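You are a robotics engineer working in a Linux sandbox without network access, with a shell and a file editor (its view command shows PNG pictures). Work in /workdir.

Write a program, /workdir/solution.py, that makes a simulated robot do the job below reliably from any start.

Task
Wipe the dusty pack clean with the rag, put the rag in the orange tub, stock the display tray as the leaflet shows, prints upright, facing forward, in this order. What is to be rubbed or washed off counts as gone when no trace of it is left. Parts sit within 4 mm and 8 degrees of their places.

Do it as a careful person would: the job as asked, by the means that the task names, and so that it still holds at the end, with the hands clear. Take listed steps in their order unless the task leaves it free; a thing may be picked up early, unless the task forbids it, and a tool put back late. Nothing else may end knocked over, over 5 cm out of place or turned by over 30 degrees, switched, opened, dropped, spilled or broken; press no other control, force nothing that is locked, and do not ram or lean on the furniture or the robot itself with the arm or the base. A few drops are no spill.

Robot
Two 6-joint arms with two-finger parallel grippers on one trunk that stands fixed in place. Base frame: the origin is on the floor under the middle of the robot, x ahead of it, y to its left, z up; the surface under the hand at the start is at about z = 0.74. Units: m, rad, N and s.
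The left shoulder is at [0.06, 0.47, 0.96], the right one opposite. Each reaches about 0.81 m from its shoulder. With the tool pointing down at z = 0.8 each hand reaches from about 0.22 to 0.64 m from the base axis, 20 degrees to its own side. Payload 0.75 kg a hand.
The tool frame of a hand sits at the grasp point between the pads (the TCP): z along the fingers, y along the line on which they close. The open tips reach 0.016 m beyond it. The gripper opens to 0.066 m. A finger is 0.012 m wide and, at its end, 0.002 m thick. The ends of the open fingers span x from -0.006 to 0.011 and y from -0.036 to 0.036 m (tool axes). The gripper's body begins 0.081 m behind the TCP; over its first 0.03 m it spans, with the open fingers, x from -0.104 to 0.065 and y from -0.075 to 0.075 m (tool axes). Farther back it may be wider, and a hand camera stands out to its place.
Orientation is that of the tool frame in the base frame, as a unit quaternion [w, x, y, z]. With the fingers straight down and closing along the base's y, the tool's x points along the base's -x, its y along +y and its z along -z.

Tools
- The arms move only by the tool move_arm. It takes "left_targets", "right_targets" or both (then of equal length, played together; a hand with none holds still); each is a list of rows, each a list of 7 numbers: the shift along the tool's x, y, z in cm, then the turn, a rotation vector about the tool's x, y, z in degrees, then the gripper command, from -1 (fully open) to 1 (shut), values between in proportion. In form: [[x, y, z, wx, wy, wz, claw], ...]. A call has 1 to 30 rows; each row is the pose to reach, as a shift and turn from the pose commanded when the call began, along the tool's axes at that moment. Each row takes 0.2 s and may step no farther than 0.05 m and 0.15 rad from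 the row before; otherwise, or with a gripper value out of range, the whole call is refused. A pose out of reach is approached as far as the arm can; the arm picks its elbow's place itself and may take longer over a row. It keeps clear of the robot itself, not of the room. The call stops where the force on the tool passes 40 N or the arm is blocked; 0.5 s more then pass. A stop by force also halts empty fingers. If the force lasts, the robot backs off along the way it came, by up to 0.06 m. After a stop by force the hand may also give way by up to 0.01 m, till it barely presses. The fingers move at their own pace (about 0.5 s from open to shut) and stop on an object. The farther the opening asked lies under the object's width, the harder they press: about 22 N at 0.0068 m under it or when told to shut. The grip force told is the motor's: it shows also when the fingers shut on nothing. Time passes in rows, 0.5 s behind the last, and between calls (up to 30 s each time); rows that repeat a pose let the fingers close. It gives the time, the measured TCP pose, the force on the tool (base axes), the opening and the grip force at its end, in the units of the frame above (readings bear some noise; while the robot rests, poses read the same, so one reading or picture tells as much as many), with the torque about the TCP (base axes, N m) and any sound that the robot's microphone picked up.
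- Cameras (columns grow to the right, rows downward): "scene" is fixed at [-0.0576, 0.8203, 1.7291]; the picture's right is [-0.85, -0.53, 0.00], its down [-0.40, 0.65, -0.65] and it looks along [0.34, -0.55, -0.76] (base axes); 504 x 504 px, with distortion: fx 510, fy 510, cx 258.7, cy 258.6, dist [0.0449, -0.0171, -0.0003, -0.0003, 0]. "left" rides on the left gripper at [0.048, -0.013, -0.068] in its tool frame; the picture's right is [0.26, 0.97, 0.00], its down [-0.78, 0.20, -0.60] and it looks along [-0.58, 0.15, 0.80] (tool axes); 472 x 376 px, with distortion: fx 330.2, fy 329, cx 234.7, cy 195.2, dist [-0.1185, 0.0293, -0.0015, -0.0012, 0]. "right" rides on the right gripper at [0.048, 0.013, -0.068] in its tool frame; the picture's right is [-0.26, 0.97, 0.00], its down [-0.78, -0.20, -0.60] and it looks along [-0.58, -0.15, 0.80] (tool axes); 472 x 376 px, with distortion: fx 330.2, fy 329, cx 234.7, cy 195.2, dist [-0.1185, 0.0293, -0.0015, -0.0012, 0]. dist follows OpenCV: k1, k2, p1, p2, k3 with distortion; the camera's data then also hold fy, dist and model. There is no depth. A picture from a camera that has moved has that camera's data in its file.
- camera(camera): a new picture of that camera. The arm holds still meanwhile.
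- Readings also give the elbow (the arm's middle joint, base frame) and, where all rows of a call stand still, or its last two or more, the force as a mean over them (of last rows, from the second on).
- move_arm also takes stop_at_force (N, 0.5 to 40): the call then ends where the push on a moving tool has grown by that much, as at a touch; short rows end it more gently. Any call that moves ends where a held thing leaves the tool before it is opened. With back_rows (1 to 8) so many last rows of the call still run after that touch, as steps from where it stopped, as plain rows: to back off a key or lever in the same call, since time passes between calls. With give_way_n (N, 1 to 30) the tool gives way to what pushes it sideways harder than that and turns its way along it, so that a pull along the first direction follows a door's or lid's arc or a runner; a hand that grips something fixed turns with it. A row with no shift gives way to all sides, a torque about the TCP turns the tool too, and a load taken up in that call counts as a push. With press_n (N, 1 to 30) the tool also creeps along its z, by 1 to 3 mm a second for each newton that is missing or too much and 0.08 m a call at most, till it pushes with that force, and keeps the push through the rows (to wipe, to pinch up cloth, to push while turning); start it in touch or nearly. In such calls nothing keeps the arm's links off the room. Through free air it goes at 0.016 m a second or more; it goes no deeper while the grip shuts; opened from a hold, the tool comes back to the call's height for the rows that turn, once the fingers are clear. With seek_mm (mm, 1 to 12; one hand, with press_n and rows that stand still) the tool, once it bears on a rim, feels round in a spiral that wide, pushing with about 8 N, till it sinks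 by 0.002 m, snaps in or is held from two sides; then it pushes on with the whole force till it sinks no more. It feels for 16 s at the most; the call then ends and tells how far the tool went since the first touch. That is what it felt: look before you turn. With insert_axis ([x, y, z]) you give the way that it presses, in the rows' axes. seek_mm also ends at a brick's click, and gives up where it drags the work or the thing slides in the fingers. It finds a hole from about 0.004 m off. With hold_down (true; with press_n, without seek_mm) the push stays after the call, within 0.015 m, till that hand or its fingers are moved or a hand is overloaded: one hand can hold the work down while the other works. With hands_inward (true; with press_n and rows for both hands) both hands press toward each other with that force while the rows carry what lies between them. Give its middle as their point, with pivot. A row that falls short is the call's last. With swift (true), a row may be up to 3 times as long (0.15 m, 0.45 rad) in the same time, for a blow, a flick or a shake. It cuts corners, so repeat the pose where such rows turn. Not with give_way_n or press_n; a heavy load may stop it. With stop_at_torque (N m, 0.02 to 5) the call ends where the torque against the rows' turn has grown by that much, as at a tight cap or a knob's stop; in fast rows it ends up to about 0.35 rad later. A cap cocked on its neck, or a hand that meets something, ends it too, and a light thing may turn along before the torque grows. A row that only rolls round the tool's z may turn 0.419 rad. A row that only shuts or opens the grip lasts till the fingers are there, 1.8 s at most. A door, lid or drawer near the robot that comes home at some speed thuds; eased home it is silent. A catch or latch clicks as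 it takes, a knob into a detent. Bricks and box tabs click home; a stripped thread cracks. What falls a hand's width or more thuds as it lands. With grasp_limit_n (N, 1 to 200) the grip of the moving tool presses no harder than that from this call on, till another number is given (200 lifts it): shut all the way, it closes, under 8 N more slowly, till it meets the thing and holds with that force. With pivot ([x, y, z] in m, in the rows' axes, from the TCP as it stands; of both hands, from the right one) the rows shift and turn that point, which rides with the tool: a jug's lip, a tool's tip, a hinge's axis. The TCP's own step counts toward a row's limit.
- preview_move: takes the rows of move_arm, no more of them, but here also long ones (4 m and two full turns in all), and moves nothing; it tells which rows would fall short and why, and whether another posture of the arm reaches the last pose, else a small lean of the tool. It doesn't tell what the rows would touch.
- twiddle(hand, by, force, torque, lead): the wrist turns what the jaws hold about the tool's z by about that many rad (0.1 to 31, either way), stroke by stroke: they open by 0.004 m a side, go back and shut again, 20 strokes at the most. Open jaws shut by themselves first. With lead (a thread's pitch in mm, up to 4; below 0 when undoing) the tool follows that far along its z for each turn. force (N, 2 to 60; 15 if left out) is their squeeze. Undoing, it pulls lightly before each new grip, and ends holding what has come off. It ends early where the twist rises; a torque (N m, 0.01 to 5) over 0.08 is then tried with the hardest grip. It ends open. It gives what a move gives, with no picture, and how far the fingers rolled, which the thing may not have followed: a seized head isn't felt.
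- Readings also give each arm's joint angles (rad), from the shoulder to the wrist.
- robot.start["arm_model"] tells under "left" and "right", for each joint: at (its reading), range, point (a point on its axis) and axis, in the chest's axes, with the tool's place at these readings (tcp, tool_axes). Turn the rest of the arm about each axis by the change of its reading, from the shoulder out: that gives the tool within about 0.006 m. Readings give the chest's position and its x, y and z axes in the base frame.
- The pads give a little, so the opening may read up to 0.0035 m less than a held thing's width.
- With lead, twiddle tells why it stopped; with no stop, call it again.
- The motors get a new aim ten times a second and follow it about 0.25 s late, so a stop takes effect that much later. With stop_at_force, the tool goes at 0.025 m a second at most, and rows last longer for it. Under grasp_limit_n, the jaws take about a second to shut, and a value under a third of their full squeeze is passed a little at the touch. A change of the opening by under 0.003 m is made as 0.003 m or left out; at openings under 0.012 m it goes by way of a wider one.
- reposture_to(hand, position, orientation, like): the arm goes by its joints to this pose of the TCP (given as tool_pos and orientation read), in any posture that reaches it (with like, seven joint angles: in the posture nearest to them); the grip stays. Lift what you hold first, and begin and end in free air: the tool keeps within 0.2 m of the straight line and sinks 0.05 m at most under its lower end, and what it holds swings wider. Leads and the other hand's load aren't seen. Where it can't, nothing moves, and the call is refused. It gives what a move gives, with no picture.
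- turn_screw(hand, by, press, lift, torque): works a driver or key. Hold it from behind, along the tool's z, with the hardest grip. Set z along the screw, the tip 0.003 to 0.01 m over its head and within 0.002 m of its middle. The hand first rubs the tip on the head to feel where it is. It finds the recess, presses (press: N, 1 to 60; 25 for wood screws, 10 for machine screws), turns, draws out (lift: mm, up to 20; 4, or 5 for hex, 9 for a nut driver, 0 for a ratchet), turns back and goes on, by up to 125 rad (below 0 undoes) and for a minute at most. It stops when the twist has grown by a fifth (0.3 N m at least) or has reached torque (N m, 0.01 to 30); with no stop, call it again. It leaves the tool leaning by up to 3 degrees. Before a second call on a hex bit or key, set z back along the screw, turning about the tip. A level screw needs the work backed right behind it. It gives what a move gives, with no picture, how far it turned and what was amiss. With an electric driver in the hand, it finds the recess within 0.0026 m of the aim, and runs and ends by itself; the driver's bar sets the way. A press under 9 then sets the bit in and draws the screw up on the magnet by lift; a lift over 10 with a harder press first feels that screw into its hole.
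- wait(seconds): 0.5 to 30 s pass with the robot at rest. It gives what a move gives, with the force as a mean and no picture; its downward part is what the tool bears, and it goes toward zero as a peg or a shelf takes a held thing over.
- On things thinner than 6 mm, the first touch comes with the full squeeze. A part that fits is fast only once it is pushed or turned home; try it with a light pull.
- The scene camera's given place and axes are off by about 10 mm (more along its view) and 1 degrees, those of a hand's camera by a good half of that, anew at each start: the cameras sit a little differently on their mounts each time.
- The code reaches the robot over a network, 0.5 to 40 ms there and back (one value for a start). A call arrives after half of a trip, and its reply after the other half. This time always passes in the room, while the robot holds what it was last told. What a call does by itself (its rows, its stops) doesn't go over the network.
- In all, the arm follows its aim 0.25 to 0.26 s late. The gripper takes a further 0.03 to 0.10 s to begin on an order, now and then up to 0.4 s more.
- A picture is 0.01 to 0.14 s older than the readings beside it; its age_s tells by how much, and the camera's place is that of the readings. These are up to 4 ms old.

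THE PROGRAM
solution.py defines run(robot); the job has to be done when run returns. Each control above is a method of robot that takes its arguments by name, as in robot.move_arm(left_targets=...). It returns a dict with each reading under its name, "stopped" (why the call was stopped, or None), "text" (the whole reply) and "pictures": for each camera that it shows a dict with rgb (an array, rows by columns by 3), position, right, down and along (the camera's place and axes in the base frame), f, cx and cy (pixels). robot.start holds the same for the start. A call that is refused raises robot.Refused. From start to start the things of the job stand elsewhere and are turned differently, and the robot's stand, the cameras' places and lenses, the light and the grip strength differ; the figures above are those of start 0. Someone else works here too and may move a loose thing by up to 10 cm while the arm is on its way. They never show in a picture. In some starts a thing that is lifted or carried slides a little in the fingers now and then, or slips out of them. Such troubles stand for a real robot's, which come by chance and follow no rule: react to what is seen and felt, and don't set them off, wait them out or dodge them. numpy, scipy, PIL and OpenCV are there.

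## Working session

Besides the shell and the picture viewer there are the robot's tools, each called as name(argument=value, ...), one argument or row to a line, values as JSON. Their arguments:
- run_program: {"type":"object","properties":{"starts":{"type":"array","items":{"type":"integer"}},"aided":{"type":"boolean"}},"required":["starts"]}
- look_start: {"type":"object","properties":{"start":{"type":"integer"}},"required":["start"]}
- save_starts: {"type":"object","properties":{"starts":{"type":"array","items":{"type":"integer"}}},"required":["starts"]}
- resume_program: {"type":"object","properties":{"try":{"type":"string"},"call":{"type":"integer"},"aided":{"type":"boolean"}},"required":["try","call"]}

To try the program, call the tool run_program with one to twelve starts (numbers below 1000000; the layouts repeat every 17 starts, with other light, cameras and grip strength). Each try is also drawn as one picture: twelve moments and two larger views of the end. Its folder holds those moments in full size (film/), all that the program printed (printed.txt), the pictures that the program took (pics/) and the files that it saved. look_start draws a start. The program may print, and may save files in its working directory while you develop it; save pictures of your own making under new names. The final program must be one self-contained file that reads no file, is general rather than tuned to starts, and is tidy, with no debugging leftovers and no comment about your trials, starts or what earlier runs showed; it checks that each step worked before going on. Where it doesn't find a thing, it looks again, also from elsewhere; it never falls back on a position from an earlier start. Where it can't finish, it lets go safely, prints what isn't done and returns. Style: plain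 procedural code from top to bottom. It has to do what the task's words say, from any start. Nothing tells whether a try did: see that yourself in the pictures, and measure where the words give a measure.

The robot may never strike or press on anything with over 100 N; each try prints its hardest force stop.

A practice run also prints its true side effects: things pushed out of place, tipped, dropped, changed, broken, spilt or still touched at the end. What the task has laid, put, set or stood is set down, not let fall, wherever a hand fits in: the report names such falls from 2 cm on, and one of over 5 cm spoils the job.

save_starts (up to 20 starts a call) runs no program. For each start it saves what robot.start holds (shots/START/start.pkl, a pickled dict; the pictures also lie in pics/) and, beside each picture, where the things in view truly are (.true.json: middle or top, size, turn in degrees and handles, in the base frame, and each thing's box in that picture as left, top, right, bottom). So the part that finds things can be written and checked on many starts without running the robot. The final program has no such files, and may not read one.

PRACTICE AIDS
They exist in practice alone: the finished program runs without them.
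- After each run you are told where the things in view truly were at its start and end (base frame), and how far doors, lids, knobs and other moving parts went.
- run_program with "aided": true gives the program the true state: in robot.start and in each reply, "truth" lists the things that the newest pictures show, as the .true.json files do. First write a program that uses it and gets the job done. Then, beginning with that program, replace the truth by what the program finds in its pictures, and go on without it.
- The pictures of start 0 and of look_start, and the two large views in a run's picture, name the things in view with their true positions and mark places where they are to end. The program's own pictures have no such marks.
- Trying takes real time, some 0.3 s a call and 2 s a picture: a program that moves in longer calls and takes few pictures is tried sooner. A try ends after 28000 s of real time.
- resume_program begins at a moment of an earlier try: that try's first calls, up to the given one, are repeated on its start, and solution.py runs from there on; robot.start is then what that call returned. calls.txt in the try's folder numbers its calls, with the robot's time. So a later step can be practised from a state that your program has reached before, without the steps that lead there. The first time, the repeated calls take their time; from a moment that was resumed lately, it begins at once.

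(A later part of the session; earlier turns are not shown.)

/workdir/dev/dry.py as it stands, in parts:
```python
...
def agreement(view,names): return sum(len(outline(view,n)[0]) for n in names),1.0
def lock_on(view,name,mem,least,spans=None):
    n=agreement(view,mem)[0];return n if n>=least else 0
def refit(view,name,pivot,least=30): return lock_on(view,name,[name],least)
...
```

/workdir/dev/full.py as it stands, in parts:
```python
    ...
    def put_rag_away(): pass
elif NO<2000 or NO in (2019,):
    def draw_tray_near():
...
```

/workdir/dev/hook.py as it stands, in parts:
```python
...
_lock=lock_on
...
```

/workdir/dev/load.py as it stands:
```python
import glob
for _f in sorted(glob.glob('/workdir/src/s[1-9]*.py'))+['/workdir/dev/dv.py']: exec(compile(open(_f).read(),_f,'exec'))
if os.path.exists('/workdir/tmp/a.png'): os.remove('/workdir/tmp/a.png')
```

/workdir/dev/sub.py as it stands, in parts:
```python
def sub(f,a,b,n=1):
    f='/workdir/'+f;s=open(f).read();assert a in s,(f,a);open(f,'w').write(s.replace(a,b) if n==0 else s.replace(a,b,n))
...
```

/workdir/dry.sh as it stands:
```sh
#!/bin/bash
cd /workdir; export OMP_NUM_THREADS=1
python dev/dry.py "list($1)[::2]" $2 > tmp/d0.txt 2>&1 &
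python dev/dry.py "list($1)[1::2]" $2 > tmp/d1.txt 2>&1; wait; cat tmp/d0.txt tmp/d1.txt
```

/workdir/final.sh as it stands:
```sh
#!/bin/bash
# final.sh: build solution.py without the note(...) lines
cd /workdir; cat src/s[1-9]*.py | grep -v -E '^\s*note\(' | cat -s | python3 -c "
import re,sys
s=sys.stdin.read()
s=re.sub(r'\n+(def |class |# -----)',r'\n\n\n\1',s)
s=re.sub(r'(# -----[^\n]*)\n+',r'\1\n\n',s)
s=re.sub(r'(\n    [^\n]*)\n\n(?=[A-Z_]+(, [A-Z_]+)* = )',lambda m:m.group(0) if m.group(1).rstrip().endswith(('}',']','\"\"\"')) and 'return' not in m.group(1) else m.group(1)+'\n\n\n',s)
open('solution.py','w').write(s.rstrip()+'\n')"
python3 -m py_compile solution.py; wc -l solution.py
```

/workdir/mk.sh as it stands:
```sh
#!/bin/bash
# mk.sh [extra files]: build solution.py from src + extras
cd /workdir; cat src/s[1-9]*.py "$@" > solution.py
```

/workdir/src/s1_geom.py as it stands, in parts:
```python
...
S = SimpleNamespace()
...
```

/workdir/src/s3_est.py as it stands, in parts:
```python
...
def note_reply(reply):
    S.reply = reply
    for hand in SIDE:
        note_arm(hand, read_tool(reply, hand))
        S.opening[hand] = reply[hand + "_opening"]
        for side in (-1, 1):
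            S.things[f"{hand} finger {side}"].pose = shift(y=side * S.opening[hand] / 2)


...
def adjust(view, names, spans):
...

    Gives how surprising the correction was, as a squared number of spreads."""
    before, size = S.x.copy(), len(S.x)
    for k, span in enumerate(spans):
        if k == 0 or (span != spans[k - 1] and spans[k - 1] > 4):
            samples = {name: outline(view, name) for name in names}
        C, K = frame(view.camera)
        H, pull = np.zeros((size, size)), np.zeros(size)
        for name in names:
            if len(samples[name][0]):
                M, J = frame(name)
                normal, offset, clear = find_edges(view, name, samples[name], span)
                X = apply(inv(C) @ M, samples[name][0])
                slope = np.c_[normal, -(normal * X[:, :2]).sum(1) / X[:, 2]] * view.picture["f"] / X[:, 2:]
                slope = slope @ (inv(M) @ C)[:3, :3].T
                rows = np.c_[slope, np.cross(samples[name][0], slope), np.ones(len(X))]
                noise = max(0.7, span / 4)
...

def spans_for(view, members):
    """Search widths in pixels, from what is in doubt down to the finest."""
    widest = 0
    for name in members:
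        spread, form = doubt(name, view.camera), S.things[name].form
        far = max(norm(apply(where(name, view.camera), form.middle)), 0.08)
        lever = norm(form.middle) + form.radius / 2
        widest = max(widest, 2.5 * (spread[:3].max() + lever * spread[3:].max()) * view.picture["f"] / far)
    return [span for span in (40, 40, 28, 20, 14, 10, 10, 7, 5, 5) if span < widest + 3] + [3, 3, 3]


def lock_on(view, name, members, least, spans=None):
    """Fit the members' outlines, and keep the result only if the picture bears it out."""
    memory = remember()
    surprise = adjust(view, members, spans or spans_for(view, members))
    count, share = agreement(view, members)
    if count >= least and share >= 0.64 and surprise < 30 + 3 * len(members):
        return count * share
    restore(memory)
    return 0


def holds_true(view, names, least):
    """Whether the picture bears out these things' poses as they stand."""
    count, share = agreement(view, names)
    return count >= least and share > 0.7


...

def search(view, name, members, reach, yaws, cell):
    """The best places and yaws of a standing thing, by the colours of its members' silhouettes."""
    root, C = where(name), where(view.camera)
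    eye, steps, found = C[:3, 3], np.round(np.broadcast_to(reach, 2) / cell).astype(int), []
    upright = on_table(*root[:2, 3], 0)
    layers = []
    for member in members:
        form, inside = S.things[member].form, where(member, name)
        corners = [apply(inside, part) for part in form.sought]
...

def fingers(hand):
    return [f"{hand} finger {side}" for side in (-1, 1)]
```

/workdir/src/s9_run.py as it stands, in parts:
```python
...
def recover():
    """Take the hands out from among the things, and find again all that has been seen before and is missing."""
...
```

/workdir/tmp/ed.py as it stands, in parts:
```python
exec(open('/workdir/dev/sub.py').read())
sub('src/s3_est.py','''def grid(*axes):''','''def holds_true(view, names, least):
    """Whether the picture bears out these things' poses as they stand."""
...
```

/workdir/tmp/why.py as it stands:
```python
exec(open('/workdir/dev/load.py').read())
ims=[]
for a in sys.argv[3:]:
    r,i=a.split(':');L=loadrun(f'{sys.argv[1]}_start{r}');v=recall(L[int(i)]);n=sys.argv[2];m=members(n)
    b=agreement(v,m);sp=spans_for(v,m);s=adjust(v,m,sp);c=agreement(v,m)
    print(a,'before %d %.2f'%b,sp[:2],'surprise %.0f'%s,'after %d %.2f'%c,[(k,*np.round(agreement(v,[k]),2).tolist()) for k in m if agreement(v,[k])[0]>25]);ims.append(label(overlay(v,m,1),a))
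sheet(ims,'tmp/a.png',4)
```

```bash
cd /workdir && sed -i -E 's/lock_on\(view, (name|"tub"), /lock_on(view, /g' src/*.py && grep -n "lock_on(" src/*.py | cut -c1-150; python3 - <<'E'
exec(open('dev/sub.py').read())
sub('src/s3_est.py','    S.reply = reply\n','')
sub('dev/hook.py','def lock_on(view,name,mem,least,spans=None):\n    r=_lock(view,name,mem,least,spans)','def lock_on(view,mem,least,spans=None):\n    r=_lock(view,mem,least,spans);name=mem[0] if mem else None')
open('dev/dv.py','a').write('''
_note_reply=note_reply
def note_reply(reply): S.reply=reply;_note_reply(reply)
''')
E
grep -n "lock_on\|S.reply" dev/dry.py tmp/why.py | cut -c1-160; grep -n "S.reply" src/*.py; ./final.sh
```

```text
src/s3_est.py:363:def lock_on(view, members, least, spans=None):
src/s5_find.py:116:        score = lock_on(view, members(name), STANDING[name][4] / 2, [7, 7, 5, 5, 3, 3, 3])
src/s5_find.py:133:        fits.append((lock_on(view, members(name), least, spans) * agreement(view, members(name))[1] ** 2, remember()))
src/s5_find.py:214:            and lock_on(view, members(name), STANDING[name][4] / 2))]
src/s5_find.py:222:    if lock_on(view, members(name), STANDING[name][4] / 2) or relock(view, name, 0.016, 7):
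src/s6_grip.py:122:        return lock_on(view, [name], 20) > 0
src/s6_grip.py:125:    if lock_on(view, members(name), least) or (name == "tray" and lock_on(view, [name], least)):
src/s6_grip.py:137:    if lock_on(view, [name], least) or holds_true(view, [name], least):
src/s6_grip.py:147:        if lock_on(view, [name], least, [10, 10, 7, 7, 5, 5, 3, 3, 3]):
src/s7_wipe.py:136:    if not lock_on(view, ["tub"], 30):
src/s7z_loose.py:299:        fits.append((lock_on(view, [name], 30) and agreement(view, [name])[1], remember()))
dev/dry.py:34:def lock_on(view,name,mem,least,spans=None):
dev/dry.py:36:def refit(view,name,pivot,least=30): return lock_on(view,name,[name],least)
dev/dry.py:91:    list_things=_list;world(i%17);list_things=list_things2;begin=begin2;o=layout(i%17);RAG=o.get('rag',(.28,.11))[:2];S.reply={'right_force':0,'le
src/s8_stock.py:245:    note("card down", show(inv(socket(name)) @ where(name)), str(S.reply["right_force"]))
2522 solution.py
```

```bash
cd /workdir && python3 - <<'E'
import re
s=open('src/s3_est.py').read()
a=s.index('def spans_for');b=s.index('def holds_true')
s=s[:a]+s[a:b].replace("Fit the members' outlines","Fit these things' outlines").replace('members','names')+s[b:]
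a=s.index('def search(');b=s.index('def fingers')
s=s[:a]+s[a:b].replace('name, members,','name, names,').replace('in members:','in names:')+s[b:]
open('src/s3_est.py','w').write(s)
d=open('dev/dry.py').read()
d=d.replace('def lock_on(view,name,mem,least,spans=None):','def lock_on(view,mem,least,spans=None):\n    name=mem[0] if mem else None').replace('lock_on(view,name,[name],least)','lock_on(view,[name],least)')
open('dev/dry.py','w').write(d)
E
sed -n 34,38p dev/dry.py | cut -c1-200; ./final.sh; timeout 500 ./dry.sh "[3]" | tail -5 | cut -c1-200; ./final.sh; cp solution.py tmp/final1.py
```

```text
def lock_on(view,mem,least,spans=None):
    name=mem[0] if mem else None
    n=agreement(view,mem)[0];return n if n>=least else 0
def refit(view,name,pivot,least=30): return lock_on(view,[name],least)
def study(view,skip=()): return [1]
2522 solution.py
== 3 sim 853s cpu 29 worst [(-2, 'l', "close_on<pick_pack<[('pack 1', -2)]"), (0, 'l', 'pick_pack<stock_pack'), (5, 'l', 'close_on<pick_pack')]
2522 solution.py
```

run_program(
  starts=[6002,6007,6011,6013,6014,6015,6003,6004,6005,6009],
  aided=false,
)

```text
start 6002: the program ran to its end; ended at 1163 s after 591 calls; force stops 0; side effects: none; picture: runs/034_start6002/film.png
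truly, at the start (base frame, m): rag middle [0.282, 0.112, 0.752], its own corners [[0.368, 0.166, 0.747], [0.309, 0.109, 0.743], [0.225, 0.022, 0.743], [0.238, 0.169, 0.743]], 50% lying open; dusty pack middle [0.472, 0.136, 0.804], turned -82.0 degrees; tub top [0.303, 0.267, 0.744], turned -93.0 degrees; display tray middle [0.422, -0.094, 0.767], turned -86.0 degrees; purple rack middle [0.423, -0.511, 0.767], turned 107.0 degrees; new sweet cracker pack middle [0.493, 0.24, 0.804], turned -82.0 degrees; new sweet cracker pack middle [0.528, 0.245, 0.804], turned -82.0 degrees; new sweet cracker pack middle [0.578, 0.151, 0.804], turned -82.0 degrees; purple price ticket middle [0.276, -0.261, 0.785], turned -90.0 degrees; blue rack middle [0.466, -0.318, 0.767], turned 86.0 degrees; new salted cracker pack middle [0.457, 0.235, 0.804], turned -82.0 degrees; new salted cracker pack middle [0.507, 0.141, 0.804], turned -82.0 degrees; new salted cracker pack middle [0.543, 0.146, 0.804], turned -82.0 degrees; new salted cracker pack middle [0.564, 0.25, 0.804], turned -82.0 degrees; blue price ticket middle [0.276, -0.341, 0.785], turned -90.0 degrees; red sign middle [0.279, -0.451, 0.83], turned -90.0 degrees
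truly, at the end (base frame, m): rag middle [0.32, 0.275, 0.759], its own corners [[0.374, 0.209, 0.756], [0.338, 0.255, 0.747], [0.228, 0.267, 0.747], [0.331, 0.339, 0.746]], 42% lying open; dusty pack middle [0.483, -0.039, 0.807], turned -86.0 degrees; tub top [0.303, 0.267, 0.744], turned -93.0 degrees; display tray middle [0.421, -0.094, 0.767], turned -86.0 degrees; purple rack middle [0.42, -0.041, 0.77], turned -86.0 degrees; new sweet cracker pack middle [0.447, -0.04, 0.807], turned -86.0 degrees; new sweet cracker pack middle [0.411, -0.041, 0.807], turned -86.0 degrees; new sweet cracker pack middle [0.375, -0.043, 0.807], turned -86.0 degrees; purple price ticket middle [0.306, -0.049, 0.805], turned -86.0 degrees; blue rack middle [0.425, -0.145, 0.77], turned -86.0 degrees; new salted cracker pack middle [0.38, -0.148, 0.807], turned -86.0 degrees; new salted cracker pack middle [0.488, -0.14, 0.807], turned -86.0 degrees; new salted cracker pack middle [0.452, -0.143, 0.807], turned -86.0 degrees; new salted cracker pack middle [0.416, -0.145, 0.807], turned -86.0 degrees; blue price ticket middle [0.313, -0.153, 0.805], turned -87.0 degrees; red sign middle [0.533, -0.086, 0.85], turned -86.0 degrees
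set_rack: Moved: purple rack
The job is done.

start 6007: the program ran to its end; ended at 1084 s after 575 calls; force stops 0; side effects: none; picture: runs/034_start6007/film.png
truly, at the start (base frame, m): rag middle [0.282, 0.162, 0.752], its own corners [[0.368, 0.216, 0.747], [0.309, 0.159, 0.743], [0.225, 0.072, 0.743], [0.238, 0.219, 0.743]], 50% lying open; dusty pack middle [0.46, 0.172, 0.804], turned -91.0 degrees; tub top [0.309, 0.357, 0.744], turned -99.0 degrees; display tray middle [0.458, -0.075, 0.767], turned -91.0 degrees; purple rack middle [0.459, -0.452, 0.767], turned 105.0 degrees; new sweet cracker pack middle [0.497, 0.272, 0.804], turned -91.0 degrees; new sweet cracker pack middle [0.533, 0.271, 0.804], turned -91.0 degrees; new sweet cracker pack middle [0.568, 0.171, 0.804], turned -91.0 degrees; purple price ticket middle [0.282, -0.152, 0.785], turned -90.0 degrees; blue rack middle [0.454, -0.274, 0.767], turned -95.0 degrees; new salted cracker pack middle [0.461, 0.272, 0.804], turned -91.0 degrees; new salted cracker pack middle [0.496, 0.172, 0.804], turned -91.0 degrees; new salted cracker pack middle [0.532, 0.172, 0.804], turned -91.0 degrees; new salted cracker pack middle [0.569, 0.271, 0.804], turned -91.0 degrees; blue price ticket middle [0.282, -0.232, 0.785], turned -90.0 degrees; red sign middle [0.285, -0.342, 0.83], turned -90.0 degrees
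truly, at the end (base frame, m): dusty pack middle [0.523, -0.023, 0.807], turned -92.0 degrees; display tray middle [0.458, -0.074, 0.767], turned -92.0 degrees; purple rack middle [0.461, -0.022, 0.77], turned -92.0 degrees; new sweet cracker pack middle [0.487, -0.022, 0.807], turned -92.0 degrees; new sweet cracker pack middle [0.451, -0.021, 0.807], turned -92.0 degrees; new sweet cracker pack middle [0.415, -0.019, 0.807], turned -92.0 degrees; purple price ticket middle [0.348, -0.019, 0.805], turned -92.0 degrees; blue rack middle [0.457, -0.126, 0.77], turned -92.0 degrees; new salted cracker pack middle [0.412, -0.123, 0.807], turned -92.0 degrees; new salted cracker pack middle [0.52, -0.126, 0.807], turned -92.0 degrees; new salted cracker pack middle [0.484, -0.125, 0.807], turned -92.0 degrees; new salted cracker pack middle [0.448, -0.125, 0.807], turned -92.0 degrees; blue price ticket middle [0.345, -0.123, 0.805], turned -92.0 degrees; red sign middle [0.57, -0.077, 0.85], turned -91.0 degrees; ticket block middle [0.283, -0.254, 0.757], turned -90.0 degrees; delivery insert middle [0.518, 0.215, 0.767], turned -86.0 degrees
The job is done.

start 6011: the program ran to its end; ended at 1101 s after 585 calls; force stops 0; side effects: none; picture: runs/034_start6011/film.png
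truly, at the start (base frame, m): rag middle [0.282, 0.062, 0.752], its own corners [[0.368, 0.116, 0.747], [0.309, 0.059, 0.743], [0.225, -0.028, 0.743], [0.238, 0.119, 0.743]], 50% lying open; dusty pack middle [0.468, 0.065, 0.804], turned -83.0 degrees; tub top [0.305, 0.241, 0.744], turned -86.0 degrees; display tray middle [0.462, -0.147, 0.767], turned -96.0 degrees; purple rack middle [0.595, -0.592, 0.767], turned 110.0 degrees; new sweet cracker pack middle [0.491, 0.169, 0.804], turned -83.0 degrees; new sweet cracker pack middle [0.527, 0.173, 0.804], turned -83.0 degrees; new sweet cracker pack middle [0.575, 0.078, 0.804], turned -83.0 degrees; purple price ticket middle [0.248, -0.37, 0.785], turned -80.0 degrees; blue rack middle [0.435, -0.399, 0.767], turned -91.0 degrees; new salted cracker pack middle [0.455, 0.164, 0.804], turned -83.0 degrees; new salted cracker pack middle [0.504, 0.069, 0.804], turned -83.0 degrees; new salted cracker pack middle [0.539, 0.074, 0.804], turned -83.0 degrees; new salted cracker pack middle [0.563, 0.178, 0.804], turned -83.0 degrees; blue price ticket middle [0.263, -0.449, 0.785], turned -80.0 degrees; red sign middle [0.285, -0.557, 0.83], turned -80.0 degrees
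truly, at the end (base frame, m): rag middle [0.318, 0.255, 0.761], its own corners [[0.347, 0.193, 0.747], [0.325, 0.237, 0.752], [0.231, 0.236, 0.747], [0.315, 0.317, 0.746]], 42% lying open; dusty pack middle [0.531, -0.103, 0.807], turned -95.0 degrees; tub top [0.305, 0.241, 0.744], turned -86.0 degrees; display tray middle [0.462, -0.148, 0.767], turned -96.0 degrees; purple rack middle [0.469, -0.097, 0.77], turned -95.0 degrees; new sweet cracker pack middle [0.496, -0.1, 0.807], turned -95.0 degrees; new sweet cracker pack middle [0.46, -0.095, 0.807], turned -95.0 degrees; new sweet cracker pack middle [0.424, -0.093, 0.807], turned -95.0 degrees; purple price ticket middle [0.356, -0.085, 0.805], turned -96.0 degrees; blue rack middle [0.457, -0.2, 0.77], turned -95.0 degrees; new salted cracker pack middle [0.412, -0.195, 0.807], turned -95.0 degrees; new salted cracker pack middle [0.52, -0.205, 0.807], turned -95.0 degrees; new salted cracker pack middle [0.484, -0.202, 0.807], turned -95.0 degrees; new salted cracker pack middle [0.448, -0.2, 0.807], turned -95.0 degrees; blue price ticket middle [0.345, -0.189, 0.805], turned -96.0 degrees; red sign middle [0.573, -0.159, 0.85], turned -96.0 degrees
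The job is done.

start 6013: the program ran to its end; ended at 1156 s after 604 calls; force stops 0; side effects: none; picture: runs/034_start6013/film.png
truly, at the start (base frame, m): rag middle [0.282, 0.112, 0.752], its own corners [[0.368, 0.166, 0.747], [0.309, 0.109, 0.743], [0.225, 0.022, 0.743], [0.238, 0.169, 0.743]], 50% lying open; dusty pack middle [0.455, 0.156, 0.804], turned -93.0 degrees; tub top [0.303, 0.316, 0.744], turned -97.0 degrees; display tray middle [0.464, -0.085, 0.767], turned -86.0 degrees; purple rack middle [0.525, -0.451, 0.767], turned -15.0 degrees; new sweet cracker pack middle [0.496, 0.254, 0.804], turned -93.0 degrees; new sweet cracker pack middle [0.532, 0.252, 0.804], turned -93.0 degrees; new sweet cracker pack middle [0.563, 0.15, 0.804], turned -93.0 degrees; purple price ticket middle [0.295, -0.261, 0.785], turned -80.0 degrees; blue rack middle [0.471, -0.287, 0.767], turned -91.0 degrees; new salted cracker pack middle [0.461, 0.256, 0.804], turned -93.0 degrees; new salted cracker pack middle [0.491, 0.154, 0.804], turned -93.0 degrees; new salted cracker pack middle [0.527, 0.152, 0.804], turned -93.0 degrees; new salted cracker pack middle [0.568, 0.25, 0.804], turned -93.0 degrees; blue price ticket middle [0.309, -0.34, 0.785], turned -80.0 degrees; red sign middle [0.33, -0.448, 0.83], turned -80.0 degrees
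truly, at the end (base frame, m): rag middle [0.298, 0.332, 0.762], its own corners [[0.346, 0.271, 0.747], [0.305, 0.312, 0.747], [0.234, 0.306, 0.747], [0.298, 0.391, 0.746]], 42% lying open; dusty pack middle [0.52, -0.037, 0.807], turned -91.0 degrees; display tray middle [0.454, -0.086, 0.767], turned -91.0 degrees; purple rack middle [0.457, -0.034, 0.77], turned -91.0 degrees; new sweet cracker pack middle [0.484, -0.034, 0.807], turned -91.0 degrees; new sweet cracker pack middle [0.448, -0.033, 0.807], turned -91.0 degrees; new sweet cracker pack middle [0.412, -0.031, 0.807], turned -91.0 degrees; purple price ticket middle [0.343, -0.032, 0.805], turned -91.0 degrees; blue rack middle [0.454, -0.138, 0.77], turned -91.0 degrees; new salted cracker pack middle [0.409, -0.136, 0.807], turned -91.0 degrees; new salted cracker pack middle [0.517, -0.14, 0.807], turned -91.0 degrees; new salted cracker pack middle [0.481, -0.138, 0.807], turned -91.0 degrees; new salted cracker pack middle [0.445, -0.138, 0.807], turned -91.0 degrees; blue price ticket middle [0.341, -0.135, 0.805], turned -92.0 degrees; red sign middle [0.566, -0.089, 0.85], turned -91.0 degrees; ticket block middle [0.309, -0.361, 0.757], turned -79.0 degrees
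The job is done.

start 6014: the program ran to its end; ended at 1190 s after 602 calls; force stops 0; side effects: none; picture: runs/034_start6014/film.png
truly, at the start (base frame, m): rag middle [0.332, 0.112, 0.752], its own corners [[0.418, 0.166, 0.747], [0.359, 0.109, 0.743], [0.275, 0.022, 0.743], [0.288, 0.169, 0.743]], 50% lying open; dusty pack middle [0.513, 0.148, 0.804], turned -93.0 degrees; tub top [0.35, 0.269, 0.744], turned -89.0 degrees; display tray middle [0.439, -0.092, 0.767], turned -90.0 degrees; purple rack middle [0.606, -0.473, 0.767], turned 118.0 degrees; new sweet cracker pack middle [0.555, 0.246, 0.804], turned -93.0 degrees; new sweet cracker pack middle [0.591, 0.244, 0.804], turned -93.0 degrees; new sweet cracker pack middle [0.621, 0.142, 0.804], turned -93.0 degrees; purple price ticket middle [0.337, -0.298, 0.785], turned -76.0 degrees; blue rack middle [0.55, -0.295, 0.767], turned -95.0 degrees; new salted cracker pack middle [0.519, 0.248, 0.804], turned -93.0 degrees; new salted cracker pack middle [0.549, 0.146, 0.804], turned -93.0 degrees; new salted cracker pack middle [0.585, 0.144, 0.804], turned -93.0 degrees; new salted cracker pack middle [0.627, 0.242, 0.804], turned -93.0 degrees; blue price ticket middle [0.357, -0.376, 0.785], turned -76.0 degrees; red sign middle [0.387, -0.482, 0.83], turned -76.0 degrees
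truly, at the end (base frame, m): rag middle [0.366, 0.278, 0.761], its own corners [[0.425, 0.218, 0.753], [0.357, 0.267, 0.747], [0.276, 0.259, 0.747], [0.366, 0.336, 0.746]], 41% lying open; dusty pack middle [0.504, -0.041, 0.807], turned -91.0 degrees; tub top [0.35, 0.269, 0.744], turned -89.0 degrees; display tray middle [0.439, -0.093, 0.767], turned -91.0 degrees; purple rack middle [0.441, -0.039, 0.77], turned -91.0 degrees; new sweet cracker pack middle [0.468, -0.04, 0.807], turned -91.0 degrees; new sweet cracker pack middle [0.432, -0.039, 0.807], turned -91.0 degrees; new sweet cracker pack middle [0.396, -0.038, 0.807], turned -91.0 degrees; purple price ticket middle [0.328, -0.04, 0.805], turned -91.0 degrees; blue rack middle [0.438, -0.144, 0.77], turned -91.0 degrees; new salted cracker pack middle [0.393, -0.143, 0.807], turned -91.0 degrees; new salted cracker pack middle [0.501, -0.144, 0.807], turned -91.0 degrees; new salted cracker pack middle [0.465, -0.145, 0.807], turned -91.0 degrees; new salted cracker pack middle [0.429, -0.144, 0.807], turned -91.0 degrees; blue price ticket middle [0.327, -0.143, 0.805], turned -91.0 degrees; red sign middle [0.548, -0.094, 0.85], turned -91.0 degrees
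The job is done.

start 6015: the program ran to its end; ended at 1070 s after 555 calls; force stops 0; side effects: none; picture: runs/034_start6015/film.png
truly, at the start (base frame, m): rag middle [0.282, 0.162, 0.752], its own corners [[0.368, 0.216, 0.747], [0.309, 0.159, 0.743], [0.225, 0.072, 0.743], [0.238, 0.219, 0.743]], 50% lying open; dusty pack middle [0.471, 0.153, 0.804], turned -86.0 degrees; tub top [0.308, 0.328, 0.744], turned -94.0 degrees; display tray middle [0.439, -0.058, 0.767], turned -93.0 degrees; purple rack middle [0.467, -0.484, 0.767], turned -179.0 degrees; new sweet cracker pack middle [0.5, 0.255, 0.804], turned -86.0 degrees; new sweet cracker pack middle [0.536, 0.258, 0.804], turned -86.0 degrees; new sweet cracker pack middle [0.579, 0.161, 0.804], turned -86.0 degrees; purple price ticket middle [0.311, -0.278, 0.785], turned -99.0 degrees; blue rack middle [0.484, -0.273, 0.767], turned -77.0 degrees; new salted cracker pack middle [0.464, 0.253, 0.804], turned -86.0 degrees; new salted cracker pack middle [0.507, 0.155, 0.804], turned -86.0 degrees; new salted cracker pack middle [0.543, 0.158, 0.804], turned -86.0 degrees; new salted cracker pack middle [0.572, 0.26, 0.804], turned -86.0 degrees; blue price ticket middle [0.298, -0.357, 0.785], turned -99.0 degrees; red sign middle [0.283, -0.466, 0.83], turned -99.0 degrees
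truly, at the end (base frame, m): rag middle [0.3, 0.34, 0.76], its own corners [[0.338, 0.28, 0.747], [0.315, 0.322, 0.747], [0.242, 0.325, 0.747], [0.301, 0.403, 0.746]], 41% lying open; dusty pack middle [0.503, -0.008, 0.807], turned -93.0 degrees; display tray middle [0.438, -0.056, 0.767], turned -93.0 degrees; purple rack middle [0.44, -0.003, 0.77], turned -93.0 degrees; new sweet cracker pack middle [0.467, -0.004, 0.807], turned -93.0 degrees; new sweet cracker pack middle [0.431, -0.002, 0.807], turned -93.0 degrees; new sweet cracker pack middle [0.395, 0.001, 0.807], turned -93.0 degrees; purple price ticket middle [0.329, 0.003, 0.805], turned -94.0 degrees; blue rack middle [0.435, -0.108, 0.77], turned -93.0 degrees; new salted cracker pack middle [0.39, -0.104, 0.807], turned -93.0 degrees; new salted cracker pack middle [0.498, -0.109, 0.807], turned -93.0 degrees; new salted cracker pack middle [0.462, -0.108, 0.807], turned -93.0 degrees; new salted cracker pack middle [0.426, -0.106, 0.807], turned -93.0 degrees; blue price ticket middle [0.323, -0.101, 0.805], turned -93.0 degrees; red sign middle [0.55, -0.062, 0.85], turned -93.0 degrees; ticket block middle [0.296, -0.379, 0.757], turned -99.0 degrees
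The job is done.

start 6003: the program ran to its end; ended at 1049 s after 547 calls; force stops 0; side effects: none; picture: runs/034_start6003/film.png
truly, at the start (base frame, m): rag middle [0.282, 0.162, 0.752], its own corners [[0.368, 0.216, 0.747], [0.309, 0.159, 0.743], [0.225, 0.072, 0.743], [0.238, 0.219, 0.743]], 50% lying open; dusty pack middle [0.456, 0.17, 0.804], turned -91.0 degrees; display tray middle [0.444, -0.036, 0.767], turned -98.0 degrees; purple rack middle [0.551, -0.495, 0.767], turned -155.0 degrees; new sweet cracker pack middle [0.494, 0.27, 0.804], turned -91.0 degrees; new sweet cracker pack middle [0.53, 0.27, 0.804], turned -91.0 degrees; new sweet cracker pack middle [0.564, 0.169, 0.804], turned -91.0 degrees; purple price ticket middle [0.259, -0.274, 0.785], turned -86.0 degrees; blue rack middle [0.485, -0.248, 0.767], turned -87.0 degrees; new salted cracker pack middle [0.458, 0.27, 0.804], turned -91.0 degrees; new salted cracker pack middle [0.492, 0.17, 0.804], turned -91.0 degrees; new salted cracker pack middle [0.528, 0.17, 0.804], turned -91.0 degrees; new salted cracker pack middle [0.566, 0.269, 0.804], turned -91.0 degrees; blue price ticket middle [0.265, -0.353, 0.785], turned -86.0 degrees; red sign middle [0.275, -0.463, 0.83], turned -86.0 degrees; delivery insert middle [0.502, 0.22, 0.767], turned -91.0 degrees
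truly, at the end (base frame, m): rag middle [0.321, 0.328, 0.76], its own corners [[0.353, 0.267, 0.747], [0.329, 0.309, 0.753], [0.234, 0.301, 0.747], [0.318, 0.393, 0.746]], 43% lying open; dusty pack middle [0.517, 0.006, 0.807], turned -100.0 degrees; tub top [0.306, 0.318, 0.744], turned -86.0 degrees; display tray middle [0.445, -0.035, 0.767], turned -99.0 degrees; purple rack middle [0.454, 0.016, 0.77], turned -100.0 degrees; new sweet cracker pack middle [0.481, 0.011, 0.807], turned -100.0 degrees; new sweet cracker pack middle [0.446, 0.019, 0.807], turned -100.0 degrees; new sweet cracker pack middle [0.41, 0.025, 0.807], turned -100.0 degrees; purple price ticket middle [0.343, 0.034, 0.805], turned -100.0 degrees; blue rack middle [0.438, -0.086, 0.77], turned -99.0 degrees; new salted cracker pack middle [0.394, -0.078, 0.807], turned -99.0 degrees; new salted cracker pack middle [0.501, -0.095, 0.807], turned -99.0 degrees; new salted cracker pack middle [0.465, -0.091, 0.807], turned -99.0 degrees; new salted cracker pack middle [0.43, -0.084, 0.807], turned -99.0 degrees; blue price ticket middle [0.325, -0.068, 0.805], turned -99.0 degrees; red sign middle [0.555, -0.053, 0.85], turned -99.0 degrees
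The job is done.

start 6004: the program ran to its end; ended at 1236 s after 635 calls; force stops 0; side effects: none; picture: runs/034_start6004/film.png
truly, at the start (base frame, m): rag middle [0.282, 0.062, 0.752], its own corners [[0.368, 0.116, 0.747], [0.309, 0.059, 0.743], [0.225, -0.028, 0.743], [0.238, 0.119, 0.743]], 50% lying open; dusty pack middle [0.474, 0.066, 0.804], turned -89.0 degrees; tub top [0.321, 0.222, 0.744], turned -91.0 degrees; display tray middle [0.428, -0.122, 0.767], turned -90.0 degrees; purple rack middle [0.589, -0.563, 0.767], turned 102.0 degrees; new sweet cracker pack middle [0.508, 0.167, 0.804], turned -89.0 degrees; new sweet cracker pack middle [0.544, 0.168, 0.804], turned -89.0 degrees; new sweet cracker pack middle [0.582, 0.068, 0.804], turned -89.0 degrees; purple price ticket middle [0.247, -0.337, 0.785], turned -80.0 degrees; blue rack middle [0.463, -0.368, 0.767], turned 134.0 degrees; new salted cracker pack middle [0.472, 0.166, 0.804], turned -89.0 degrees; new salted cracker pack middle [0.51, 0.067, 0.804], turned -89.0 degrees; new salted cracker pack middle [0.546, 0.068, 0.804], turned -89.0 degrees; new salted cracker pack middle [0.58, 0.168, 0.804], turned -89.0 degrees; blue price ticket middle [0.26, -0.416, 0.785], turned -80.0 degrees; red sign middle [0.281, -0.524, 0.83], turned -80.0 degrees
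truly, at the end (base frame, m): rag middle [0.34, 0.23, 0.76], its own corners [[0.376, 0.165, 0.747], [0.347, 0.21, 0.754], [0.248, 0.215, 0.747], [0.336, 0.28, 0.747]], 44% lying open; dusty pack middle [0.492, -0.069, 0.807], turned -90.0 degrees; display tray middle [0.427, -0.123, 0.767], turned -90.0 degrees; purple rack middle [0.429, -0.069, 0.77], turned -90.0 degrees; new sweet cracker pack middle [0.456, -0.068, 0.807], turned -90.0 degrees; new sweet cracker pack middle [0.42, -0.069, 0.807], turned -90.0 degrees; new sweet cracker pack middle [0.384, -0.07, 0.807], turned -90.0 degrees; purple price ticket middle [0.315, -0.071, 0.805], turned -90.0 degrees; blue rack middle [0.427, -0.175, 0.77], turned -90.0 degrees; new salted cracker pack middle [0.382, -0.175, 0.807], turned -90.0 degrees; new salted cracker pack middle [0.49, -0.175, 0.807], turned -90.0 degrees; new salted cracker pack middle [0.454, -0.175, 0.807], turned -90.0 degrees; new salted cracker pack middle [0.418, -0.176, 0.807], turned -90.0 degrees; blue price ticket middle [0.315, -0.175, 0.805], turned -90.0 degrees; red sign middle [0.539, -0.123, 0.85], turned -90.0 degrees; ticket block middle [0.262, -0.435, 0.757], turned -80.0 degrees
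set_rack: Moved: blue rack
stock_pack: Dropped: left
The job is done.

start 6005: the program ran to its end; ended at 1171 s after 614 calls; force stops 0; side effects: none; picture: runs/034_start6005/film.png
truly, at the start (base frame, m): rag middle [0.332, 0.112, 0.752], its own corners [[0.418, 0.166, 0.747], [0.359, 0.109, 0.743], [0.275, 0.022, 0.743], [0.288, 0.169, 0.743]], 50% lying open; dusty pack middle [0.505, 0.11, 0.804], turned -96.0 degrees; tub top [0.359, 0.285, 0.744], turned -87.0 degrees; display tray middle [0.467, -0.101, 0.767], turned -90.0 degrees; purple rack middle [0.534, -0.556, 0.767], turned -108.0 degrees; new sweet cracker pack middle [0.551, 0.206, 0.804], turned -96.0 degrees; new sweet cracker pack middle [0.587, 0.202, 0.804], turned -96.0 degrees; new sweet cracker pack middle [0.613, 0.099, 0.804], turned -96.0 degrees; purple price ticket middle [0.349, -0.274, 0.785], turned -106.0 degrees; blue rack middle [0.566, -0.33, 0.767], turned -178.0 degrees; new salted cracker pack middle [0.515, 0.21, 0.804], turned -96.0 degrees; new salted cracker pack middle [0.541, 0.106, 0.804], turned -96.0 degrees; new salted cracker pack middle [0.577, 0.103, 0.804], turned -96.0 degrees; new salted cracker pack middle [0.623, 0.199, 0.804], turned -96.0 degrees; blue price ticket middle [0.327, -0.351, 0.785], turned -106.0 degrees; red sign middle [0.3, -0.457, 0.83], turned -106.0 degrees
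truly, at the end (base frame, m): rag middle [0.373, 0.297, 0.761], its own corners [[0.4, 0.231, 0.747], [0.379, 0.279, 0.753], [0.285, 0.284, 0.747], [0.37, 0.349, 0.747]], 43% lying open; dusty pack middle [0.533, -0.049, 0.807], turned -91.0 degrees; tub top [0.359, 0.285, 0.744], turned -87.0 degrees; display tray middle [0.467, -0.1, 0.767], turned -91.0 degrees; purple rack middle [0.47, -0.049, 0.77], turned -91.0 degrees; new sweet cracker pack middle [0.497, -0.049, 0.807], turned -91.0 degrees; new sweet cracker pack middle [0.461, -0.047, 0.807], turned -91.0 degrees; new sweet cracker pack middle [0.425, -0.047, 0.807], turned -91.0 degrees; purple price ticket middle [0.356, -0.047, 0.805], turned -91.0 degrees; blue rack middle [0.468, -0.152, 0.77], turned -91.0 degrees; new salted cracker pack middle [0.423, -0.15, 0.807], turned -91.0 degrees; new salted cracker pack middle [0.531, -0.153, 0.807], turned -91.0 degrees; new salted cracker pack middle [0.495, -0.152, 0.807], turned -91.0 degrees; new salted cracker pack middle [0.459, -0.152, 0.807], turned -91.0 degrees; blue price ticket middle [0.354, -0.151, 0.805], turned -92.0 degrees; red sign middle [0.579, -0.102, 0.85], turned -91.0 degrees
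The job is done.

start 6009: the program ran to its end; ended at 356 s after 154 calls; force stops 0; side effects: none; picture: runs/034_start6009/film.png
truly, at the start (base frame, m): rag middle [0.332, 0.112, 0.752], its own corners [[0.418, 0.166, 0.747], [0.359, 0.109, 0.743], [0.275, 0.022, 0.743], [0.288, 0.169, 0.743]], 50% lying open; dusty pack middle [0.52, 0.105, 0.804], turned -86.0 degrees; display tray middle [0.503, -0.098, 0.767], turned -98.0 degrees; purple rack middle [0.566, -0.537, 0.767], turned -49.0 degrees; new sweet cracker pack middle [0.549, 0.208, 0.804], turned -86.0 degrees; new sweet cracker pack middle [0.585, 0.21, 0.804], turned -86.0 degrees; new sweet cracker pack middle [0.628, 0.113, 0.804], turned -86.0 degrees; purple price ticket middle [0.347, -0.325, 0.785], turned -103.0 degrees; blue rack middle [0.555, -0.351, 0.767], turned -87.0 degrees; new salted cracker pack middle [0.513, 0.205, 0.804], turned -86.0 degrees; new salted cracker pack middle [0.556, 0.108, 0.804], turned -86.0 degrees; new salted cracker pack middle [0.592, 0.11, 0.804], turned -86.0 degrees; new salted cracker pack middle [0.621, 0.213, 0.804], turned -86.0 degrees; blue price ticket middle [0.329, -0.403, 0.785], turned -103.0 degrees; red sign middle [0.306, -0.511, 0.83], turned -103.0 degrees; teal tray middle [0.452, 0.78, 0.757], turned -90.0 degrees
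truly, at the end (base frame, m): rag middle [0.36, 0.306, 0.76], its own corners [[0.431, 0.356, 0.747], [0.393, 0.229, 0.747], [0.388, 0.31, 0.748], [0.283, 0.335, 0.746]], 54% lying open; dusty pack middle [0.61, 0.088, 0.804], turned -73.0 degrees; tub top [0.354, 0.311, 0.744], turned -100.0 degrees; display tray middle [0.503, -0.098, 0.767], turned -98.0 degrees; purple rack middle [0.566, -0.537, 0.767], turned -49.0 degrees; new sweet cracker pack middle [0.615, 0.194, 0.804], turned -73.0 degrees; new sweet cracker pack middle [0.649, 0.205, 0.804], turned -73.0 degrees; new sweet cracker pack middle [0.713, 0.12, 0.804], turned -73.0 degrees; purple price ticket middle [0.347, -0.325, 0.785], turned -103.0 degrees; blue rack middle [0.555, -0.351, 0.767], turned -87.0 degrees; new salted cracker pack middle [0.581, 0.183, 0.804], turned -73.0 degrees; new salted cracker pack middle [0.645, 0.099, 0.804], turned -73.0 degrees; new salted cracker pack middle [0.679, 0.11, 0.804], turned -73.0 degrees; new salted cracker pack middle [0.684, 0.216, 0.804], turned -73.0 degrees; blue price ticket middle [0.329, -0.403, 0.785], turned -103.0 degrees; red sign middle [0.306, -0.511, 0.83], turned -103.0 degrees
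wipe: Moved: carton
wipe: Moved: carton
wipe: Moved: carton
wipe: Trouble: the left arm cannot reach that far
wipe: Trouble: the left arm cannot reach that far
wipe: Trouble: the left arm cannot reach that far
wipe: Trouble: the left arm cannot reach that far
Not done: wipe the dusty pack, put the rag in the tub, draw the tray near, set the purple rack, set the blue rack, stock purple pack 1, stock purple pack 2, stock purple pack 3, stock purple pack 4, stock blue pack 1, stock blue pack 2, stock blue pack 3, put the carton back, stock blue pack 4, plug in the sign, put the tray back, plug in the purple ticket, plug in the blue ticket
```

```bash
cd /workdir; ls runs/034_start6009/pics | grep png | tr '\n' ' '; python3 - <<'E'
import cv2,glob,numpy as np
F=sorted(glob.glob('/workdir/runs/034_start6009/pics/*.png'))
F=F[29:53]
ims=[]
for f in F:
    im=cv2.imread(f)
    if 'scene' not in f: im=im[::-1,::-1]
    im=cv2.resize(np.ascontiguousarray(im),(314,250),interpolation=cv2.INTER_AREA);cv2.putText(im,f.split('/')[-1][:-4],(3,14),0,.5,(0,255,255),1);ims.append(im)
ims+=[ims[0]*0]*(-len(ims)%6)
cv2.imwrite('/workdir/tmp/a.png',np.vstack([np.hstack(ims[i:i+6]) for i in range(0,len(ims),6)]))
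E
```

```text
000_left.png 000_right.png 000_scene.png 005_left.png 007_right.png 008_scene.png 010_right.png 013_right.png 014_scene.png 016_right.png 019_right.png 021_right.png 022_scene.png 024_right.png 026_right.png 029_right.png 031_right.png 034_right.png 036_right.png 037_scene.png 039_left.png 042_left.png 046_left.png 049_left.png 052_left.png 054_left.png 057_left.png 060_left.png 062_scene.png 064_left.png 067_left.png 068_scene.png 070_left.png 072_left.png 075_left.png 077_left.png 086_right.png 093_right.png 097_right.png 105_right.png 112_right.png 116_right.png 124_right.png 130_right.png 134_right.png 142_right.png 151_right.png 160_right.png 170_right.png 178_scene.png 184_left.png 
```

View /workdir/tmp/a.png

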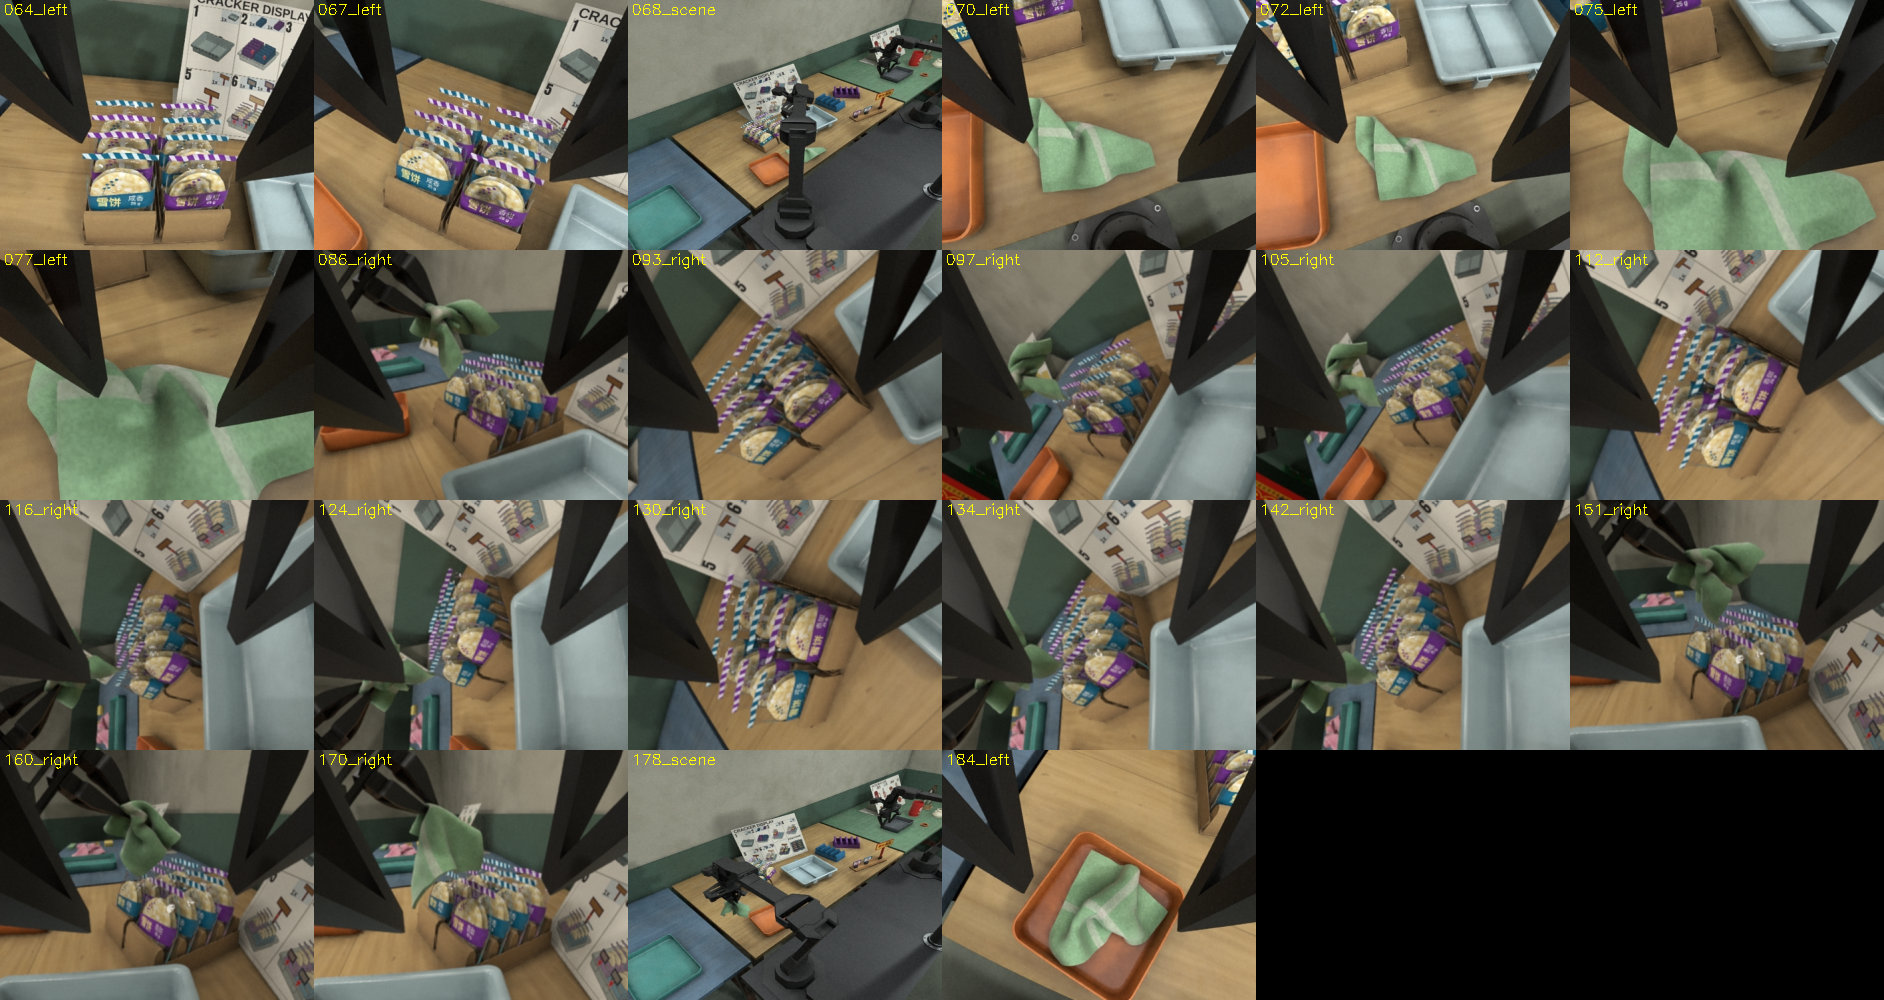

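```bash
cd /workdir && sed -i 's/ or NO in (2019,)/ or NO in (2019,6009)/' dev/full.py && cat > dev/x4.py <<'E'

# dev experiment: stop at the second trouble in the wipe
_tn=take_note_of;TR=[0]
def take_note_of(t):
    TR[0]+=1
    _tn(t)
    if TR[0]==2: recover();raise Done
E
./mk.sh dev/dv.py dev/hook.py dev/full.py dev/x4.py
```

```text
(no output)
```

run_program(
  starts=[6009],
  aided=true,
)

```text
start 6009: the program ran to its end; ended at 231 s after 116 calls; force stops 0; side effects: none; picture: runs/035_start6009/film.png
truly, at the start (base frame, m): rag middle [0.332, 0.112, 0.752], its own corners [[0.418, 0.166, 0.747], [0.359, 0.109, 0.743], [0.275, 0.022, 0.743], [0.288, 0.169, 0.743]], 50% lying open; dusty pack middle [0.52, 0.105, 0.804], turned -86.0 degrees; display tray middle [0.503, -0.098, 0.767], turned -98.0 degrees; purple rack middle [0.566, -0.537, 0.767], turned -49.0 degrees; new sweet cracker pack middle [0.549, 0.208, 0.804], turned -86.0 degrees; new sweet cracker pack middle [0.585, 0.21, 0.804], turned -86.0 degrees; new sweet cracker pack middle [0.628, 0.113, 0.804], turned -86.0 degrees; purple price ticket middle [0.347, -0.325, 0.785], turned -103.0 degrees; blue rack middle [0.555, -0.351, 0.767], turned -87.0 degrees; new salted cracker pack middle [0.513, 0.205, 0.804], turned -86.0 degrees; new salted cracker pack middle [0.556, 0.108, 0.804], turned -86.0 degrees; new salted cracker pack middle [0.592, 0.11, 0.804], turned -86.0 degrees; new salted cracker pack middle [0.621, 0.213, 0.804], turned -86.0 degrees; blue price ticket middle [0.329, -0.403, 0.785], turned -103.0 degrees; red sign middle [0.306, -0.511, 0.83], turned -103.0 degrees; teal tray middle [0.452, 0.78, 0.757], turned -90.0 degrees
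truly, at the end (base frame, m): rag middle [0.368, 0.31, 0.762], its own corners [[0.414, 0.246, 0.752], [0.392, 0.294, 0.747], [0.325, 0.273, 0.747], [0.381, 0.373, 0.746]], 37% lying open; dusty pack middle [0.556, 0.093, 0.804], turned -78.0 degrees; tub top [0.354, 0.311, 0.744], turned -100.0 degrees; display tray middle [0.503, -0.098, 0.767], turned -98.0 degrees; purple rack middle [0.566, -0.537, 0.767], turned -49.0 degrees; new sweet cracker pack middle [0.571, 0.198, 0.804], turned -78.0 degrees; new sweet cracker pack middle [0.606, 0.206, 0.804], turned -78.0 degrees; new sweet cracker pack middle [0.662, 0.115, 0.804], turned -78.0 degrees; purple price ticket middle [0.347, -0.325, 0.785], turned -103.0 degrees; blue rack middle [0.555, -0.351, 0.767], turned -87.0 degrees; new salted cracker pack middle [0.536, 0.191, 0.804], turned -78.0 degrees; new salted cracker pack middle [0.591, 0.1, 0.804], turned -78.0 degrees; new salted cracker pack middle [0.627, 0.108, 0.804], turned -78.0 degrees; new salted cracker pack middle [0.642, 0.213, 0.804], turned -78.0 degrees; blue price ticket middle [0.329, -0.403, 0.785], turned -103.0 degrees; red sign middle [0.306, -0.511, 0.83], turned -103.0 degrees
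n37 wipe: Moved: carton
n44 put_rag_away: Moved: tub
pa? ra? pa? pa? pa? ti? ra? pa? pa? pa? pa? ti? si?
```

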